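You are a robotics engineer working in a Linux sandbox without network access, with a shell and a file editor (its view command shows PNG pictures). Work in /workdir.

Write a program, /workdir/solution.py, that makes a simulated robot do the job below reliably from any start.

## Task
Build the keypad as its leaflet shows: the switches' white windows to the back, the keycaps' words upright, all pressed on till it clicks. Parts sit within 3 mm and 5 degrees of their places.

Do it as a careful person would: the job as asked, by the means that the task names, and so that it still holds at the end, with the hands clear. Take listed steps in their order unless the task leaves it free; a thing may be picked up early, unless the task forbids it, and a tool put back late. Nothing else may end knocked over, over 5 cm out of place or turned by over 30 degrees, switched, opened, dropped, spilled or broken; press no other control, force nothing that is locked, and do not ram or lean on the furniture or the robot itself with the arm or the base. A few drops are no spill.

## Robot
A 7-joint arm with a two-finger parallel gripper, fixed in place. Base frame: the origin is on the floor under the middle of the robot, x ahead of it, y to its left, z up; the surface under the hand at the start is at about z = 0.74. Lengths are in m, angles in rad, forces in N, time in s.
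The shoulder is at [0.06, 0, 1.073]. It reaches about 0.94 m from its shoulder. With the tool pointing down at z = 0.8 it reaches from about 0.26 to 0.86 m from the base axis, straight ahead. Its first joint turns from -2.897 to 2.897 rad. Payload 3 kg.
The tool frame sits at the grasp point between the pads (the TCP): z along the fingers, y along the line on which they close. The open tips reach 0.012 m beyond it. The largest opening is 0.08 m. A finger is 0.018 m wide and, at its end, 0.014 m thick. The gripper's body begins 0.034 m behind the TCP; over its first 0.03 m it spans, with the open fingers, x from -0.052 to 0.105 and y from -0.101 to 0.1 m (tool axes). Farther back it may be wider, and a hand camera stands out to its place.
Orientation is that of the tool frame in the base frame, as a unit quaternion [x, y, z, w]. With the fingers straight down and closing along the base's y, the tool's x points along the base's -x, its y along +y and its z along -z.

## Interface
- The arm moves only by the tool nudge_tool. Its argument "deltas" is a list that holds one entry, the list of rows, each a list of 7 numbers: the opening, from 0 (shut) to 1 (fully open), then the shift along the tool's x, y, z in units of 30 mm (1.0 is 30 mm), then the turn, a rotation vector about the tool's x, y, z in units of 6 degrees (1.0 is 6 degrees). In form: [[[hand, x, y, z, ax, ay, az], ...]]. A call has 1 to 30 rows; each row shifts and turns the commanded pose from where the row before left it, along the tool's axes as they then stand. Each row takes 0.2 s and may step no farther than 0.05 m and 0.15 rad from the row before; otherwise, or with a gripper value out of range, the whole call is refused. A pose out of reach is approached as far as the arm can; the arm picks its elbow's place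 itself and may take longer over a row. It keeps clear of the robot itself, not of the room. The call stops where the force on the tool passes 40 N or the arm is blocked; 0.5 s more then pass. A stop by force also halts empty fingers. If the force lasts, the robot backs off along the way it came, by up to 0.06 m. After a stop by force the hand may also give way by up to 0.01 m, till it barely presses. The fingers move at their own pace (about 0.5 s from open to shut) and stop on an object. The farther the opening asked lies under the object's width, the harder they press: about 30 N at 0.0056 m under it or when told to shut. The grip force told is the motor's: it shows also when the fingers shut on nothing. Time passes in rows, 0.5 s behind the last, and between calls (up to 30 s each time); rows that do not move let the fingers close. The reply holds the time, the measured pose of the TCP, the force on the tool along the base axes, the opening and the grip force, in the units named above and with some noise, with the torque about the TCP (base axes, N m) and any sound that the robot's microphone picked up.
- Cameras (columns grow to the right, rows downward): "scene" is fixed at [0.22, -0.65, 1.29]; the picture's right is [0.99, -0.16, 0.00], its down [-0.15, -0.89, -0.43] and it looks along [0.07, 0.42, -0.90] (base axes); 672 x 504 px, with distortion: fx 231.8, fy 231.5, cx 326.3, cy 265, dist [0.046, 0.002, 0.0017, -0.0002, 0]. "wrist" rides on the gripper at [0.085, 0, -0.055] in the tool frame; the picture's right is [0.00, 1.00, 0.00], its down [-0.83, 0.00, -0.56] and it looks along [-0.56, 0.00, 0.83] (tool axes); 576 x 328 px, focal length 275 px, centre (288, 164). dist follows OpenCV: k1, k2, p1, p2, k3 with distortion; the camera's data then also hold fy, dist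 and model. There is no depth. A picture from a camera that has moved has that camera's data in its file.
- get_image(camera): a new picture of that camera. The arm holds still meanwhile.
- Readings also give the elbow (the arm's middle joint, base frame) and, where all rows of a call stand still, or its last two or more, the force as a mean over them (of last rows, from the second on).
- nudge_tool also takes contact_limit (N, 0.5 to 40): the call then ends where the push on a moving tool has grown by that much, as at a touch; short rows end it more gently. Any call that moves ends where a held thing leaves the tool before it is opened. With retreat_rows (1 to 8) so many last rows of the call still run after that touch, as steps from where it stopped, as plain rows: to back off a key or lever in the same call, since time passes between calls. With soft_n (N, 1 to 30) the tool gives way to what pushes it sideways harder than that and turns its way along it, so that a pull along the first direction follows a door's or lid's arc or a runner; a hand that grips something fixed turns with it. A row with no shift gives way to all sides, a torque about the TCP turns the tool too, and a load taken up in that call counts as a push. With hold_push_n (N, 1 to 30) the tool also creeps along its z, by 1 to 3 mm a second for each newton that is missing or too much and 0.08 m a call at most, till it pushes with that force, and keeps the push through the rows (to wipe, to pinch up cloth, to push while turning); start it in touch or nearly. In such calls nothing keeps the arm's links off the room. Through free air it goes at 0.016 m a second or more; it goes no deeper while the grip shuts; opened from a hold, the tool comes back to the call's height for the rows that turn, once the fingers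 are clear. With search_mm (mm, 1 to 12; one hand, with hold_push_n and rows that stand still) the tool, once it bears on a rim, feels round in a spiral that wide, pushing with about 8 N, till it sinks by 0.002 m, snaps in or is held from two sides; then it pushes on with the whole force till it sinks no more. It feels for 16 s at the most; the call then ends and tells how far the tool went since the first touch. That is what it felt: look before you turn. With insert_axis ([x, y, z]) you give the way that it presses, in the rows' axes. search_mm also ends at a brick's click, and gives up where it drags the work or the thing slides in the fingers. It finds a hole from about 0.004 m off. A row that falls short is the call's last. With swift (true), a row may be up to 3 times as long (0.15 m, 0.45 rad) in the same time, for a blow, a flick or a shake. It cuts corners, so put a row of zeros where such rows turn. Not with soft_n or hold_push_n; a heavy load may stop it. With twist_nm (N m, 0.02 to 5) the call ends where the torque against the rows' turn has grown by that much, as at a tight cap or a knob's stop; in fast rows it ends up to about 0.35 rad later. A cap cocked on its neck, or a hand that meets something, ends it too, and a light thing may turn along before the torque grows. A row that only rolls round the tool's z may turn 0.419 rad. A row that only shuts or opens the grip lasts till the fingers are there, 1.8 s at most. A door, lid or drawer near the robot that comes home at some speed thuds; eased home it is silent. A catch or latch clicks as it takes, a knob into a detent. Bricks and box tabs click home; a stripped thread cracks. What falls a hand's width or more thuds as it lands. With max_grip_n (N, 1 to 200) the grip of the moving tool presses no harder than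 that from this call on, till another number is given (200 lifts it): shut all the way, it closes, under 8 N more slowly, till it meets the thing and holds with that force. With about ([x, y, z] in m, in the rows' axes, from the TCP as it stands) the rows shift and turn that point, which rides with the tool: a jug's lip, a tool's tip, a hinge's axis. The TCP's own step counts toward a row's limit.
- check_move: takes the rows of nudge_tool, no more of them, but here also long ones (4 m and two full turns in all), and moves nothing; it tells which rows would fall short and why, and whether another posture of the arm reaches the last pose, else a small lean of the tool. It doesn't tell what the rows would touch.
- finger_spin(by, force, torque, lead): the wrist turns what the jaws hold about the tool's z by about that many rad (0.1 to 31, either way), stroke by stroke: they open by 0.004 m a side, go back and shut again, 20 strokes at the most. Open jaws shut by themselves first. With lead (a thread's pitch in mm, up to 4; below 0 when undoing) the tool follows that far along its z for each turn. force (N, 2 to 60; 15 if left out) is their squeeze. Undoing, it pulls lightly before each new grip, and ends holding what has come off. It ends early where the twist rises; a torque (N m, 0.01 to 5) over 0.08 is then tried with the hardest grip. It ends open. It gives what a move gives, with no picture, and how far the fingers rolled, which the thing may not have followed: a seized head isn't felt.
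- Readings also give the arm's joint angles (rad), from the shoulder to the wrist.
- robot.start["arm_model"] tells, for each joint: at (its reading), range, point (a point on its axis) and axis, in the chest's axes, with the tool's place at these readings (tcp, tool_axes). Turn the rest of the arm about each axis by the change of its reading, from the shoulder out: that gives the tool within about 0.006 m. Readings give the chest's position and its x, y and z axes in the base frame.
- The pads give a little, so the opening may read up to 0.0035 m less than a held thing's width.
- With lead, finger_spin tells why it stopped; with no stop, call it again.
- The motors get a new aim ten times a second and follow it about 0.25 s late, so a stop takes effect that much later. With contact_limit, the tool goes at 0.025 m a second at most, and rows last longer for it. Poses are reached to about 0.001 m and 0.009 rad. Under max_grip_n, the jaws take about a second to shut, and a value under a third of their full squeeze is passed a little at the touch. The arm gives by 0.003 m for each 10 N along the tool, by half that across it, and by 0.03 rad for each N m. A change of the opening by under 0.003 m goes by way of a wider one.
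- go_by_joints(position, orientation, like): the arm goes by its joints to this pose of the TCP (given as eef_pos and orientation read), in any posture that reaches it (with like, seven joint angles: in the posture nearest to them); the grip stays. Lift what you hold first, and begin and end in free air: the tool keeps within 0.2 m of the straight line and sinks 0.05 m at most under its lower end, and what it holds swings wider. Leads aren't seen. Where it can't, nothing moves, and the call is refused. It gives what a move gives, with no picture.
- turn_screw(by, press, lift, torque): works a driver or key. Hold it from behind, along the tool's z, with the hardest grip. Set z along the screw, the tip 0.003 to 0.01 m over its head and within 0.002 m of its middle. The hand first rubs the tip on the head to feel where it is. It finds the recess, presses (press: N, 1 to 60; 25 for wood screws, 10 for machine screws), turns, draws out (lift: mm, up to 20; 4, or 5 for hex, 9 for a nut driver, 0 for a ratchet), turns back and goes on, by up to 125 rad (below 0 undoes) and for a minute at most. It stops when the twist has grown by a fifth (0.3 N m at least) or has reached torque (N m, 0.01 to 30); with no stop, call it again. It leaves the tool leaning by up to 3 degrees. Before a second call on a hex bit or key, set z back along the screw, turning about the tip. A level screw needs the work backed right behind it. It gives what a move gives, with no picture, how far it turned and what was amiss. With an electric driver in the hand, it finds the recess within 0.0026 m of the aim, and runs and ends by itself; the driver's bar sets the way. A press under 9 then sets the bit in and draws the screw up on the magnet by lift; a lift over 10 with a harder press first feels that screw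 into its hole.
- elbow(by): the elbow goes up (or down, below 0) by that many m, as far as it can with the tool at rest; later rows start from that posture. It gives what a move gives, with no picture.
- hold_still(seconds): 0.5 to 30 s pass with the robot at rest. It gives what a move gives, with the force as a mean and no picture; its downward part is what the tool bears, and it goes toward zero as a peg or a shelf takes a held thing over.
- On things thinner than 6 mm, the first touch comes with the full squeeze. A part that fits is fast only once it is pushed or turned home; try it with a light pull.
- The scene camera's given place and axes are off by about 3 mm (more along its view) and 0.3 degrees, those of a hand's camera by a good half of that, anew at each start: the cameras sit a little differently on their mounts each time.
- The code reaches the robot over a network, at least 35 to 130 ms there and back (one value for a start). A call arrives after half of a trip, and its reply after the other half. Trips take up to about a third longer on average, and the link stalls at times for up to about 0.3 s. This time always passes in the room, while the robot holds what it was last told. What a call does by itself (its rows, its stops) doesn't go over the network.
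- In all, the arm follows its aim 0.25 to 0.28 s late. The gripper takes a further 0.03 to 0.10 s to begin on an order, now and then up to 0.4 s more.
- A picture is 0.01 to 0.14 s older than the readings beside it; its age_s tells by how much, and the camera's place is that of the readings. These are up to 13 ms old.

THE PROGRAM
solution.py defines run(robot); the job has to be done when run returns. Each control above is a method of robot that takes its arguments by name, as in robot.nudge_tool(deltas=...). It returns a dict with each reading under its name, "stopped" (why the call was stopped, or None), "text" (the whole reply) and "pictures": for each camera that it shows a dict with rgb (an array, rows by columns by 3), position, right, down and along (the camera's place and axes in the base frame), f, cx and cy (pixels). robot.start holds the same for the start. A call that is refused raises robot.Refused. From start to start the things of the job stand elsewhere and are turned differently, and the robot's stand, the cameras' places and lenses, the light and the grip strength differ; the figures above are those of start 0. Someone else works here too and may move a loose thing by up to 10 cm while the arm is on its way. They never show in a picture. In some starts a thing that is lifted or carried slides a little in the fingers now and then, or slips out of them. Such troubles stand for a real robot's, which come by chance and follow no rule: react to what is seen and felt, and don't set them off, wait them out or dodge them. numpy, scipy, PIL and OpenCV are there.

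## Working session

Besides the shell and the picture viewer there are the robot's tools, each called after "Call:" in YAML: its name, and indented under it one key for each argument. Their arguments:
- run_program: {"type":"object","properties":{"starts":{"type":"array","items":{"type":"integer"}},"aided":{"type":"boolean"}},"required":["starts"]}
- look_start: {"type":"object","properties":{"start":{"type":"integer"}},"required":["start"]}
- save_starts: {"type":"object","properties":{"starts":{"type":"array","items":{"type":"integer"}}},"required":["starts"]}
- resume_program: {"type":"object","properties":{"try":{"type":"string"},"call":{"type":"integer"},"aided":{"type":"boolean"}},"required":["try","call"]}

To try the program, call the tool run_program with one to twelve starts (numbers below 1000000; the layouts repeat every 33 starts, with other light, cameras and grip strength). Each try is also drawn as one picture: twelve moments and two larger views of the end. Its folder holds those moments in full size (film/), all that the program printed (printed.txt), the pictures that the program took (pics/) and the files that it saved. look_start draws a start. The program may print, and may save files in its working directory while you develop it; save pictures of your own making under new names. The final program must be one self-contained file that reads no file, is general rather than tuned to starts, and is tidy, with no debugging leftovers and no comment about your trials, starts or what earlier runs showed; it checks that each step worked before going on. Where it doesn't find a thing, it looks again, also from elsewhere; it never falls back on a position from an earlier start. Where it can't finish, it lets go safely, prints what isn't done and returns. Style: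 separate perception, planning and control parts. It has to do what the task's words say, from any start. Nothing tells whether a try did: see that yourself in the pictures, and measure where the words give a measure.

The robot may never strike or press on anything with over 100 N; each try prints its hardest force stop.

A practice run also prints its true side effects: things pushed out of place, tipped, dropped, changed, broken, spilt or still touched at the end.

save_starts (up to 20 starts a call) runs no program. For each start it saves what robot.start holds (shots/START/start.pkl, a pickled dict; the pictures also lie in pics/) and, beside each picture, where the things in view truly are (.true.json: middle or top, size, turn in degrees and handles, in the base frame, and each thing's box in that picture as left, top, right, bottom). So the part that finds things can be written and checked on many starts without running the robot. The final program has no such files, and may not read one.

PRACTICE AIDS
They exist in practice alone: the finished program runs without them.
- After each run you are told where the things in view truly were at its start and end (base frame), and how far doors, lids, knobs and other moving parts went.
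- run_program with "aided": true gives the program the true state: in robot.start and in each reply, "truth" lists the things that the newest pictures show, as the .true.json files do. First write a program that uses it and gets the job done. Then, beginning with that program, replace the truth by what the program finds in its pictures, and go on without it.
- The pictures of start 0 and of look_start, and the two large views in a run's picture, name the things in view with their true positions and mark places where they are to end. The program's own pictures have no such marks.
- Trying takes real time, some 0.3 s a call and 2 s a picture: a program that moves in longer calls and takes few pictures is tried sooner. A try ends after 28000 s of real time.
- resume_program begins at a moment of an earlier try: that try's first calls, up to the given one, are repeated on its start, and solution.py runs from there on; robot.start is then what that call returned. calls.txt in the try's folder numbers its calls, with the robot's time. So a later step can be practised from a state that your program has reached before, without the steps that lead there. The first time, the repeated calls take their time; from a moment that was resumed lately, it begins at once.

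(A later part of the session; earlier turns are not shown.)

```bash
cd /workdir; grep -E "STEP|picked|creep|HEARD|MISHAP|released|seated|SEARCH|PRESS" runs/068_start77/log.txt | cut -c1-420 | head -60
```

```text
[  16 1127s p8] STEP blue keycap real 20
[  29 1169s p11]   picked w 17.0 off [ 0.27  0.   -0.29]
[  34 1180s p11]   released -0.2,-0.0,-0.2(0,0,0.1)w20.7 0.0,-0.6,24.2(0,1,0.4)w20.7
[  47 1209s p14]   picked w 17.4 off [0.12 0.   0.51]
[  61 1228s p15]   creep 0.1,0.6,2.7(1,0,0.3) 1.1,0.8,2.7(-1,1,0.0) 1.1,0.7,1.7(-0,-0,0.2) 1.2,0.3,1.1(-0,1,0.5) 1.1,0.5,0.6(-0,1,1.4)
[  64 1232s p15]   creep 1.0,0.5,0.4(-1,-0,2.9) 1.1,0.5,0.2(-1,-0,5.3) 0.9,0.4,0.1(0,-1,6.7)
[  66 1235s p15]   released -0.0,-0.0,0.5(0,-1,1.0)w21.3 -0.8,-0.3,22.9(0,0,0.0)w21.4
[  70 1242s p17]   seated blue keycap 0.6 ov 0.80 kp [ 559.9 -253.9  752. ] yaw -90.2 tilt 0.0
[  72 1252s p17]    HEARD snap [0.5433, -0.2657, 0.7981]
[  75 1257s p17]   PRESSED True
[  79 1264s p19]   seated blue keycap 0.2 ov 0.80 kp [ 559.7 -253.8  752. ] yaw -90.1 tilt 0.0
[  79 1264s p19] STEP yellow keycap real 107
[  89 1292s p22]   picked w 17.3 off [-0.4   0.    0.07]
[ 102 1311s p23]   creep 0.1,-0.1,2.5(1,1,0.9) 0.4,0.0,1.8(1,1,0.4) 0.2,0.0,1.4(2,1,1.9) 0.3,0.3,1.0(1,1,2.0)
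[ 106 1316s p23]   creep 0.1,0.0,0.7(2,0,4.4) 0.3,0.0,0.6(1,-0,5.4) 0.3,0.0,0.6(0,-0,5.3) 0.1,-0.4,0.7(1,2,6.9)
[ 108 1320s p23]   released 0.2,0.5,0.7(0,-0,0.8)w20.2 -0.7,-1.3,22.2(-1,1,0.6)w20.2
[ 112 1326s p25]   seated yellow keycap 1.9 ov 0.94 kp [ 560.2 -253.6  752. ] yaw -90.4 tilt 0.0
[ 114 1333s p26]   seated yellow keycap 1.9 ov 0.95 kp [ 560.3 -253.6  752. ] yaw -90.4 tilt 0.0
[ 116 1345s p26]    HEARD snap [0.5444, -0.2433, 0.7973]
[ 119 1350s p26]   PRESSED True
[ 123 1356s p28]   seated yellow keycap 0.4 ov 0.91 kp [ 560.3 -253.8  752. ] yaw -90.4 tilt 0.0
[ 123 1356s p28] STEP green keycap real 180
[ 136 1390s p31]   picked w 17.3 off [-0.66  0.   -0.64]
[ 147 1409s p32]   creep -0.1,-0.3,2.9(1,1,0.0) -0.1,-0.3,2.9(0,1,0.2) 0.2,-0.1,2.2(0,1,0.5) 0.4,-0.5,1.1(0,2,1.1) 0.4,-0.0,0.5(0,2,2.3)
[ 150 1413s p32]   creep 0.4,-0.0,0.2(0,1,3.0) 0.1,-0.0,0.1(1,1,5.0) 0.3,-0.0,-0.0(-0,-0,6.9)
[ 152 1416s p32]   released -0.5,1.0,1.1(-0,2,1.5)w20.6 0.2,-0.5,22.3(-0,-1,-0.0)w20.5
[ 156 1423s p34]   seated green keycap 1.4 ov 0.84 kp [ 561.7 -252.9  752. ] yaw -91.4 tilt 0.0
[ 158 1434s p34]    HEARD snap [0.5465, -0.2211, 0.7977]
[ 161 1439s p34]   PRESSED True
[ 165 1446s p36]   seated green keycap 0.4 ov 0.84 kp [ 561.9 -252.7  752. ] yaw -91.4 tilt 0.0
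[ 165 1446s p36] STEP red keycap real 242
[ 176 1474s p39]   picked w 17.5 off [-0.16  0.    0.16]
[ 187 1491s p40]   creep -1.0,1.5,3.4(0,-0,-0.0) -0.1,1.1,2.7(1,-0,0.2) 0.1,0.8,1.2(0,-1,1.4) 0.3,0.7,0.7(0,-0,0.7)
[ 191 1496s p40]   creep 0.3,0.6,0.4(0,0,1.7) 0.4,0.6,0.2(0,-0,2.2) 0.7,0.4,-0.3(-0,-1,4.5) 0.3,0.2,-0.5(0,-1,6.8)
[ 193 1500s p40]   released -0.2,-0.8,1.3(-0,-2,1.8)w23.0 -0.9,-0.4,23.3(1,-0,0.0)w21.4
[ 197 1506s p42]   seated red keycap 0.9 ov 0.92 kp [ 561.7 -252.8  752. ] yaw -91.4 tilt 0.0
[ 199 1518s p42]    HEARD snap [0.5469, -0.1989, 0.7975]
[ 202 1523s p42]   PRESSED True
[ 206 1530s p44]   seated red keycap 0.3 ov 0.93 kp [ 561.8 -253.   752. ] yaw -91.4 tilt 0.0
```

```bash
cd /workdir; ls; ls src dev bak; wc -l src/*.py; ls runs | tail -5
```

```text
__pycache__
bak
dev
joints.txt
log.txt
pics
runs
shots
solution.py
src
start0
bak:
src_034
src_035
src_039
src_053
src_065

dev:
__pycache__
build.sh
calls.py
core.py
creg.py
crops.py
data.py
ed.py
eng.py
exp1.py
exp_head.py
exph.py
gather.py
kcases.py
kn.py
kreg.py
ks.py
lastpics.py
lg.sh
lib0.py
m.py
meas2.py
meas3.py
meas4.py
meas5.py
meas_base.py
ortho.py
replan.py
resume.py
rv.py
t.py
t1.py
t1.sh
t2.py
t3.py
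t4.py
t5.py
t6.py
t7.py
t8.py
trace.py
v.py
xp.py
xp2.py

src:
00_head.py
10_geom.py
20_product.py
30_see.py
31_find.py
32_parts.py
40_kin.py
41_plan.py
42_place.py
50_arm.py
55_scout.py
60_job.py
    21 src/00_head.py
   173 src/10_geom.py
   174 src/20_product.py
   236 src/30_see.py
    49 src/31_find.py
   304 src/32_parts.py
    93 src/40_kin.py
   258 src/41_plan.py
    64 src/42_place.py
   126 src/50_arm.py
   207 src/55_scout.py
   266 src/60_job.py
  1971 total
065_start94
065_start95
066_start77
067_start77
068_start77
```

```bash
cd /workdir; cat src/20_product.py; cat src/60_job.py
```

```text
# ======================================================================================
# The product and the hand
# ======================================================================================

STUDS = [(-69, -19), (-69, 19), (69, -23), (69, 23)]
SHAFTS = [(46, 16), (46, -16)]
# A finger hardly fits between the two rows. So the switches go in in zigzag from the left, each held
# by its right half, where the other row is still empty.
KEYS = {"red": (-54, -16), "white": (-43, 16), "green": (-32, -16), "purple": (-21, 16),
        "yellow": (-10, -16), "orange": (1, 16), "blue": (12, -16)}

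BENCH = 0.74
BASE_HEIGHT, TRAY_HEIGHT, RAIL_HEIGHT = 12 * MM, 6 * MM, 12 * MM
CLUTTER_HEIGHT, LOW_CLUTTER = 26 * MM, 10 * MM       # a safe guess and a bold one at the height of unknown things
BASE = Shape([Solid("base", rounded(162.5, 70.3, 5.7), 0), Solid("stripe", square(136, 4.1, (0, -33.1)), 0.2)]
             + [Solid("brass", circle(7, at, 12), 0, 8) for at in STUDS]
             + [Solid("stud", circle(4, at, 12), 8, 15.6) for at in STUDS]
             + [Solid("stud", circle(4, at, 12), 15.6, 19.5, circle(1.9, at, 12)) for at in STUDS], 1.5)
BOARD = Shape([Solid("green", square(150, 58), -1.6, 0), Solid("socket", square(7.5, 9, (-71, 0)), -4.8, -1.6)]
              + [Solid("bare", circle(4.4, at, 12), 0) for at in STUDS]
              + [Solid("bare", circle(4.8, at, 12), 0) for at in KEYS.values()]
              + [Solid("gold", circle(2.2, np.add(at, pad), 8), 0)
                 for at in KEYS.values() for pad in ((-3.8, 3.8), (2.5, 5.0))]
              + [Solid("encoder", square(12, at=at), 0, 5.5) for at in SHAFTS]
              + [Solid("shaft", circle(6, at, 12), 5.5, 19) for at in SHAFTS], 1.5)
PLATE = Shape([Solid("steel", square(150, 58), 0), Solid("feet", square(130, 40), -5, -4)]
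              + [Solid("hole", circle(4.4, at, 12), 0.02) for at in STUDS]
              + [Solid("hole", square(14, at=at), 0.02) for at in [*KEYS.values(), *SHAFTS]], 1.5)
BOARD_WEIGHT, PLATE_WEIGHT = 0.41, 0.28               # in N
SOCKET_END = np.array([-75, 0, -1.6]) * MM            # the board's edge under which its socket stands out
SWITCH = Shape([Solid("black", circle(3.8, count=8), -9.25, -5.95),
                Solid("black", square(13.7), -5.95, -0.95),
                Solid("black", square(15.6), -0.95, 1.55),
                Solid("black", square(15.6), 1.55, 5.5, square(12.1)),
                Solid("teal", square(7.2, 6.6), 5.5, 5.7),
                Solid("teal", square(4, 1.3), 5.7, 9.25), Solid("teal", square(1.3, 4), 5.7, 9.25),
                Solid("white", square(8.1, 3.2, (0, 5)), 4.5, 5.65)], 0.8)
CAP = Shape([Solid("side", square(18), -5.5, -1), Solid("side", square(18), -1, 5.5, square(13.8)),
             Solid("top", square(13.8), 5.5)], 0.8)
KNOB = Shape([Solid("knurl", circle(20.2, count=24), -7.9, 7), Solid("end", circle(18, count=24), -8, -7.9),
              Solid("knurl", circle(20.2, count=24), 7, 8, circle(18, count=24)), Solid("end", circle(18, count=24), 8)], 0.8)
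WORDS = dict(zip(KEYS, ("ERASE", "COPY", "WRITE", "TEST", "CHECK", "HALT", "EJECT")))
DARK_WORDS = ("COPY", "HALT", "CHECK")
WORD_LENGTH, CAP_TOP, KNOB_END = 11.3 * MM, 5.5 * MM, 8 * MM


class Hold:
    """Two opposite faces of a part by which the pads can take it (given in mm).

    The pads close along the y of its frame. With levels for the fingertips and places along its x,
    the best first, it serves to mount the part; without them, only to move or right it.
    """

    def __init__(self, width, length, low, high, tips=(), places=(0,), yaw=0.0, at=(0, 0), deepest=-np.inf):
        self.frame = pose_of(np.r_[at, 0] * MM, turn(Z * yaw * DEG))
        self.width, self.length, self.deepest = width * MM, length * MM, deepest * MM
        self.tips, self.places = np.array(tips) * MM, np.array(places) * MM
        self.middle = Z * (low + high) / 2 * MM
        self.face = np.array([(u, 0, z) for u in np.arange(0.5 - length / 2, length / 2)
                              for z in np.arange(low + 0.25, high, 0.5)]) * MM - self.middle


@dataclass(eq=False)
class Kind:
    """A sort of part: how it looks, how it may lie, how it is held and how it goes in."""
    name: str
    shape: Shape
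    looks: dict                       # its materials, each with the likeness that it shows and a weight
    holds: list
    radius: float
    folds: int                        # in how many turns about its z its outline is the same
    entry: float                      # how far above its seat it meets the rim, stud or shaft
    rests: dict                       # tilts in degrees at which it may be set down, and their costs
    word: str = ""
    double: "Kind" = None             # another part that can be mistaken for it

    @property
    def small(self):
        return self.radius < 0.02

    @cached_property
    def envelope(self):
        """A shape that holds it however it is turned."""
        reach = 1.5 * self.radius / MM
        return Shape([Solid("air", circle(2 * reach), -reach, reach)], 20)

    @property
    def crown(self):
        """The point on which to press it."""
        return np.array([0 if self.small else 29 * MM, 0, self.shape.corners[:, 2].max() if self.small else 0])


BOARD_KIND = Kind("board", BOARD, {"green": ("green", 1), "encoder": ("not green", 2), "shaft": ("not green", 2)},
                  [Hold(58, 130, -1.6, 0, tips=(-3.2, -2.6, -2), places=(0, -12, 12, -24, 24, -36, 36))]
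                  + [Hold(6, 3, 7, 19, yaw=yaw, at=at, deepest=6.5) for at in SHAFTS for yaw in range(0, 180, 30)],
                  radius=60 * MM, folds=2, entry=11.5 * MM, rests={0: 0})
PLATE_KIND = Kind("plate", PLATE, {"steel": ("steel", 1), "hole": ("not steel", 1)},
                  [Hold(58, 130, -2, 0, tips=(-3.2, -2.6, -2), places=(0, -12, 12, -24, 24, -36, 36))],
                  radius=60 * MM, folds=2, entry=9.5 * MM, rests={0: 0})
SWITCH_KIND = Kind("switch", SWITCH, {"black": ("black", 1), "teal": ("teal", 2), "white": ("window", 2)},
                   [Hold(15.6, 15, -1, 1.5, tips=[-0.2], places=[7.7]), Hold(15.6, 15, -1, 1.5, yaw=90)],
                   radius=10 * MM, folds=4, entry=5 * MM, rests={0: 0, 33.5: 3, 42: 3.5, 78: 8, 90: 8.5, 118: 11})
TOPPLING = {0: 0, 12: 0.8, 24: 1.6, 36: 2.5, 42: 3, 90: 9, 108: 9.5, 120: 10.5}
KNOB_KIND = Kind("knob", KNOB, {"end": ("white", 1), "knurl": ("white", 1)},
                 [Hold(20.2, 3, -8, 7, tips=(3, 4), yaw=yaw) for yaw in range(0, 180, 30)],
                 radius=11 * MM, folds=24, entry=9.3 * MM, rests=TOPPLING)
CAP_KINDS = {colour: Kind(colour + " keycap", CAP, {"side": (colour, 1), "top": (colour, 1)},
                          [Hold(18, 18, -5.5, -1, tips=(-3.6, -3)), Hold(18, 18, -5.5, -1, yaw=90)],
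                          radius=10 * MM, folds=4, entry=2.5 * MM, rests=TOPPLING, word=word,
                          double=KNOB_KIND if colour == "white" else None)
             for colour, word in WORDS.items()}


class Step:
    """A part and its seat in the keypad's frame (given in mm)."""

    def __init__(self, name, kind, at, height, yaw=0.0, lean=0.0):
        self.name, self.kind = name, kind
        self.seat = pose_of(np.r_[at, height] * MM, turn(Z * yaw * DEG))
        self.lean = turned(X * lean * DEG, (0, 0, -4.5 * MM))


STEPS = ([Step("board", BOARD_KIND, (0, 0), 9.6), Step("plate", PLATE_KIND, (0, 0), 14.3)]
         + [Step(f"switch for the {colour} key", SWITCH_KIND, at, 15.25) for colour, at in KEYS.items()]
         + [Step(f"{colour} keycap", CAP_KINDS[colour], KEYS[colour], 27.15, lean=12 * (KEYS[colour][1] < 0))
            for colour in ("orange", "purple", "white", "blue", "yellow", "green", "red")]
         + [Step("front knob", KNOB_KIND, SHAFTS[1], 27, yaw=-30), Step("back knob", KNOB_KIND, SHAFTS[0], 27, yaw=90)])
SEAT_PLAY = 1.9 * MM


@cache
def keypad_shape(count):
    """The keypad after so many steps."""
    return Shape(BASE.solids + [solid.moved(step.seat[:3, 3]) for step in STEPS[:count] for solid in step.kind.shape.solids
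                                if count < 2 or solid.material not in ("bare", "gold", "socket", "feet")], 1.2)


LEAFLET = Shape([Solid("paper", square(420, 203, (0, 98.5)), 10, 265, square(420, 56, (0, 172)))], 6)
LEAFLET_SLOPE = np.tan(60 * DEG)

CAMERA_AXIS = unit(np.array([-0.5624, 0, 0.8269]))
GIVEN_MOUNT = pose_of((0.085, 0, -0.055), np.array([Y, np.cross(CAMERA_AXIS, Y), CAMERA_AXIS]).T)
FULL_OPENING = 0.08


def finger_shape(opening):
    gap = opening / MM / 2
    return Shape([solid for side in (1, -1) for solid in (
        Solid("finger", square(18, 16, (0, side * (gap + 8))), -8, 9.5, square(18, 14.5, (0, side * (gap + 7.25)))),
        Solid("finger", square(21, 16, (0, side * (gap + 19))), -40, -7, square(18, 9, (0, side * (gap + 12)))))], 4)


def box_points(xs, ys, zs, spacing):
    """Points through a box that is given by its bounds in mm."""
    ranges = [np.linspace(low, high, int((high - low) / spacing) + 2) for low, high in (xs, ys, zs)]
    return np.stack(np.meshgrid(*ranges), -1).reshape(-1, 3) * MM


TIP, PAD_WIDTH, FINGER_THICKNESS = 12.3 * MM, 18 * MM, 14.3 * MM
HAND_POINTS = np.vstack([box_points((-50, 37), (-95, 95), (-32.1, -32), 12), box_points((-52, 40), (-102, 102), (-90, -47), 50),
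                         box_points((62, 77), (-27, 27), (-34.1, -34), 12), box_points((92, 107), (-27, 27), (-53.1, -53), 12),
                         box_points((-65, 110), (-65, 65), (-130, -85), 70), box_points((-65, 65), (-65, 65), (-280, -180), 130)])


def hand_points(opening, shut=None):
    """Points of the hand that may touch things as the fingers go from one opening to another."""
    inner, outer = (opening if shut is None else shut) / MM / 2, opening / MM / 2
    finger = np.vstack([box_points((-9, 9), (inner, outer + FINGER_THICKNESS / MM), (TIP / MM, TIP / MM), 3),
                        box_points((-9, 9), (outer, outer + 16), (-8, 5), 9), box_points((-10, 10), (outer + 8, outer + 26), (-22, -22), 11)])
    return np.unique(np.vstack([HAND_POINTS, finger, finger * (1, -1, 1)]), axis=0)


REST_POINTS = np.unique(hand_points(0) * (1, 0, 1), axis=0)


@dataclass
class Held:
    kind: Kind
    hold: Hold
    grip: np.ndarray                  # the tool in the hold's frame

    @property
    def part(self):
        """The part's pose in the tool's frame."""
        return inverse(self.hold.frame @ self.grip)

    @property
    def corners(self):
        return apply(self.part, self.kind.shape.corners)


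class Fitter:
    """Picks parts up, sets them down and presses them home."""

    GRIP, PUSH, ROOM = 20.0, 6.0, 3.5 * MM

    def __init__(self, arm, scout):
        self.arm, self.scout, self.kinematics = arm, scout, arm.kinematics
        self.held = None
        self.failed_grasps = []
        self.retake = False               # whether the part in the next seat has to come out again

    @property
    def place(self):
        return self.scout.place

    def carry(self, target):
        self.arm.travel(self.place.airspace(), target, self.held.corners)
        self.check_grip()

    def check_grip(self):
        hold = self.held.hold
        least, most = -2 if 4 * MM < hold.length < 20 * MM else -3.2, 0.8 if len(hold.tips) else 3
        if not least * MM < self.arm.width - hold.width < most * MM:
            raise Mishap(f"the fingers do not hold the {self.held.kind.name} as they should")

    def pick(self, sighting, grasp):
        arm, kind, pose = self.arm, sighting.kind, sighting.fit.pose
        up = unit(Z - grasp.tool[:3, 1] * grasp.tool[2, 1])
        arm.open_to(grasp.opening)
        arm.travel(self.place.airspace(), shifted(grasp.tool, 28 * MM * up))
        view = arm.picture()
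        again = fit_shape(kind.shape, pose, [view], (3, 2, 1.5), np.repeat([0.5 * MM, 0.02], 3))
        if again.score + share_shown(kind, again.pose, [view]) / 2 < 0.4 or np.linalg.norm(again.pose[:3, 3] - pose[:3, 3]) > 2.5 * MM:
            raise Mishap(f"the {kind.name} is no longer as it was seen")
        freedom = LEVEL if tilt_of(pose) < 0.01 * DEG else RIGID
        pose, seen = fit_shape(kind.shape, pose, [*sighting.views, view], (2, 1.5), freedom).pose, pose
        tool = pose @ inverse(seen) @ grasp.tool
        self.failed_grasps.append(tool)
        arm.through([shifted(tool, 20 * MM * up)], rest=1)
        if not arm.feel_to(tool, 3) and np.linalg.norm(arm.pose[:3, 3] - tool[:3, 3]) > 1 * MM:
            raise Mishap(f"the fingers met something beside the {kind.name}")
        arm.settle(tool, 0.5 * MM, 3)
        arm.set_opening(0, max_grip_n=self.GRIP if kind.small else 1.5 * self.GRIP)
        off = (inverse(pose @ grasp.hold.frame) @ arm.pose)[:3, 3] - (inverse(pose @ grasp.hold.frame) @ tool)[:3, 3]
        self.held = Held(kind, grasp.hold, shifted(grasp.grip, off * (1, 0, 1)))
        self.check_grip()
        arm.move_by(25 * MM * up, 6 * MM)
        self.check_grip()
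        self.failed_grasps.clear()

    def let_go(self):
        self.arm.set_opening(self.arm.width + self.ROOM)
        self.held = None
        self.arm.move_by(25 * MM * Z, 6 * MM)

    def set_down(self, prise=False):
        """Lays the held part on free bench; a board can then be prised off a plate in which its socket has caught."""
        arm, held = self.arm, self.held
        tool = plan_set_down(self.kinematics, self.place.obstacles(), held.kind, held.hold, held.grip, prise)
        if tool is None:
            raise Mishap(f"there is no free place for the {held.kind.name}")
        arm.travel(self.place.airspace(), shifted(tool, 12 * MM * Z), held.corners)
        spare = apply(tool, hand_points(held.hold.width))[:, 2].min() - BENCH - 0.8 * MM
        arm.feel_to(shifted(tool, (2 * MM if prise else -min(spare, 3 * MM)) * Z), 2)
        if prise:
            levers = [arm.aim @ prising(held.hold, held.grip, share) for share in np.linspace(0, 1, 9)]
            arm.through(levers + [shifted(pose, 6 * MM * Z) for pose in levers[::-1]], swing=0.04)
        self.scout.expect(held.kind, (arm.pose @ held.part)[:3, 3])
        self.let_go()

    def drag(self, sighting):
        arm, kind, pose = self.arm, sighting.kind, sighting.fit.pose
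        way = plan_drag(self.kinematics, self.place.obstacles(LOW_CLUTTER), kind, pose)
        if way is None:
            raise Mishap(f"the fingers cannot get at the {kind.name}")
        start, end = way
        arm.open_to(0)
        arm.travel(self.place.airspace(), shifted(start, 10 * MM * Z))
        arm.feel_to(shifted(start, -3 * MM * Z), 2)
        arm.move_by(end[:3, 3] - start[:3, 3], 2 * MM, hold_push_n=3 if kind.small else 6)
        arm.move_by(25 * MM * Z, 6 * MM)
        self.scout.expect(kind, pose[:3, 3] + end[:3, 3] - start[:3, 3])
        self.failed_grasps.clear()

    def regard_held(self, view):
        """Brings the grip up to date; returns whether the part still sits fit for mounting."""
        held = self.held
        freedom = np.array([1, 1e-3, 1e-5, 1e-3, 1e-3, 1e-3] if held.kind.small else [1, 3e-4, 1, 0.01, 1, 2e-3])
        frame = view.tool @ inverse(held.grip)
        fit = fit_shape(held.kind.shape, frame, [view], (4, 3, 2, 1.5), freedom)
        if held.kind.small:
            slip = step_between(frame, fit.pose)[0]
            held.grip = shifted(held.grip, -slip / 2 * X)         # one view cannot tell a slip along the pads from one down them
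            return fit.score > 0.25 and abs(slip) < 3 * MM
        held.grip = inverse(fit.pose) @ view.tool
        return fit.score > 0.4

    def insert(self, step):
        """Takes the held part to its seat and puts it in; returns False if it has to be taken anew."""
        arm, place, held, kind = self.arm, self.place, self.held, step.kind
        seated = place.seat(step) @ step.lean @ held.grip
        self.carry(plan_last_look(place.keypad, seated, kind.small))
        view = arm.picture()
        if not self.scout.follow_keypad([view], place.done, 0 if kind.small else 2.5 * MM, [(kind.shape, view.tool @ held.part)]):
            raise Mishap("the keypad is no longer where it was")
        if not self.regard_held(view):
            return False
        seated, arm.sounds = place.seat(step) @ step.lean @ held.grip, ""
        self.carry(shifted(seated, (kind.entry + 7 * MM) * Z))
        for height, within in ((4.5 * MM, 1 * MM), (1.5 * MM, 0.6 * MM)):
            hover = shifted(seated, (kind.entry + height) * Z)
            arm.through([hover], 2 * MM, rest=2)
            arm.settle(hover, within, 3)
        arm.steps([STILL] * 3)
        self.check_grip()
        unloaded = arm.force
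        entered = lambda: arm.clicked or arm.pose[2, 3] - seated[2, 3] < max(kind.entry - 2.2 * MM, 1 * MM)
        self.creep(seated, unloaded, 3.0, entered)
        if not entered():
            arm.steps([STILL] * 3, hold_push_n=self.PUSH, search_mm=3)
        if not entered():
            arm.move_by(20 * MM * Z)
            return False
        self.creep(seated, unloaded, self.PUSH, lambda: arm.clicked and arm.force[2] - unloaded[2] > self.PUSH / 2)
        self.let_go()
        return True

    def creep(self, seated, unloaded, push, done):
        """Lowers the held part in small steps, giving way to side forces, till it bears with a push or is done."""
        arm = self.arm
        for _ in range(25):
            left, force = arm.pose[2, 3] - seated[2, 3], arm.force - unloaded
            across = np.hypot(*force[:2])
            if done() or force[2] > push + min(0.7 * across, push) or left < -2.5 * MM:
                return
            sideways = force * (1, 1, 0) * 0.15 * MM * ramp(across, 0.7, 1.5)
            down = np.clip((push + 1 - force[2]) * 0.25 * MM, 0.4 * MM, 1.5 * MM if left > 3 * MM else 0.8 * MM)
            arm.move_by(sideways - down * Z, rest=2)

    def press(self, step):
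        """Presses on a part in its seat with the shut fingertips."""
        arm, seat = self.arm, self.place.seat(step)
        tools = np.array([seat @ pose_of(step.kind.crown + TIP * Z, tool_down(facing)) for facing in (0, np.pi)])
        tool = tools[self.kinematics.solve(tools)[1].argmax()]
        arm.open_to(0)
        arm.travel(self.place.airspace(), shifted(tool, 12 * MM * Z))
        arm.feel_to(shifted(tool, -3 * MM * Z), 2)
        arm.steps([STILL] * 8, hold_push_n=1.5 * self.PUSH)
        arm.move_by(25 * MM * Z, 6 * MM)

    def secure(self, step):
        """Makes sure that the part just put in is home, and presses it if it has not clicked or stands proud."""
        count = self.place.done + 1
        rise = self.scout.inspect([step], count)[0]
        if rise < 6 * MM and (rise > SEAT_PLAY or not self.arm.clicked and step.kind is not BOARD_KIND):
            self.press(step)
            rise = self.scout.inspect([step], count)[0]
            self.retake = rise > SEAT_PLAY
        if rise > (3 * MM if self.arm.clicked else SEAT_PLAY):
            raise Mishap(f"the {step.kind.name} does not show in its seat")
        self.retake = False
        self.scout.note_progress()

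    def choose_grasp(self, step, pose):
        grasps = (plan_grasp(self.kinematics, self.place.obstacles(clutter), step.kind, pose, self.place.seat(step), self.failed_grasps)
                  for clutter in (CLUTTER_HEIGHT, LOW_CLUTTER))
        return next(filter(None, grasps), None)

    def mount(self, step):
        """Finds a part, takes it anew till it is held the right way, and puts it in its seat."""
        retake, self.retake = self.retake, False
        if not retake and self.scout.shows_in_seat(step):
            self.arm.sounds, self.retake = "", True
            return self.secure(step)
        for _ in range(8):
            sighting = self.scout.find(step.kind)
            grasp = self.choose_grasp(step, sighting.fit.pose)
            if grasp is None:
                self.drag(sighting)
                continue
            self.pick(sighting, grasp)
            caught = step.kind is BOARD_KIND and self.arm.weigh() > BOARD_WEIGHT + PLATE_WEIGHT / 2
            if grasp.mounts and not caught and self.insert(step):
                return self.secure(step)
            self.set_down(prise=caught)
        raise Mishap(f"the {step.kind.name} does not come to lie right")

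    def finish(self):
        """Checks the keycaps and knobs once more, and presses those that stand proud."""
        topmost = [step for step in STEPS if step.kind.word or step.kind is KNOB_KIND]
        rises = list(zip(topmost, self.scout.inspect(topmost, len(STEPS))))
        for step, rise in rises:
            if 1.6 * MM < rise < 6 * MM:
                self.press(step)
        amiss = [step.name for step, rise in rises if rise > 3 * MM]
        if amiss:
            raise Mishap("not seen in place: " + ", ".join(amiss))

    def empty_hand(self):
        """Gets the hand empty and clear after a mishap."""
        arm = self.arm
        arm.steps([STILL] * 4)
        if self.held and arm.width > 3 * MM and arm.pose[2, 3] > BENCH + 0.04:
            with suppress(Mishap):
                return self.set_down()
            if arm.width > 3 * MM:
                arm.feel_to(shifted(arm.pose, (BENCH + TIP - arm.pose[2, 3]) * Z), 2)
        if self.held:
            self.let_go()
        else:
            arm.move_by(25 * MM * Z, 6 * MM)


# ======================================================================================
# The job
# ======================================================================================

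def attempt(action, fitter, tries):
    """Does something, with a fresh look round after each mishap; returns whether it came off."""
    for again in range(tries):
        try:
            if again and fitter.scout.tidy:
                fitter.scout.survey()
            action()
            return True
        except Mishap as mishap:
            print(f"Trouble: {mishap}.")
            with suppress(Mishap):
                fitter.empty_hand()
    return False


def assemble(fitter):
    """Goes through the steps; returns the names of what is not done."""
    if not attempt(fitter.scout.get_bearings, fitter, 4):
        return [step.name for step in STEPS]
    for index, step in enumerate(STEPS):
        if not attempt(partial(fitter.mount, step), fitter, 10):
            return [step.name for step in STEPS[index:]]
    return [] if attempt(fitter.finish, fitter, 2) else ["the last check"]


def run(robot):
    arm = Arm(robot)
    left = assemble(Fitter(arm, Scout(arm)))
    with suppress(Mishap):
        arm.move_by(0.06 * Z, 0.03)
    print("Not done: " + ", ".join(left) if left else "The keypad is built.")
```

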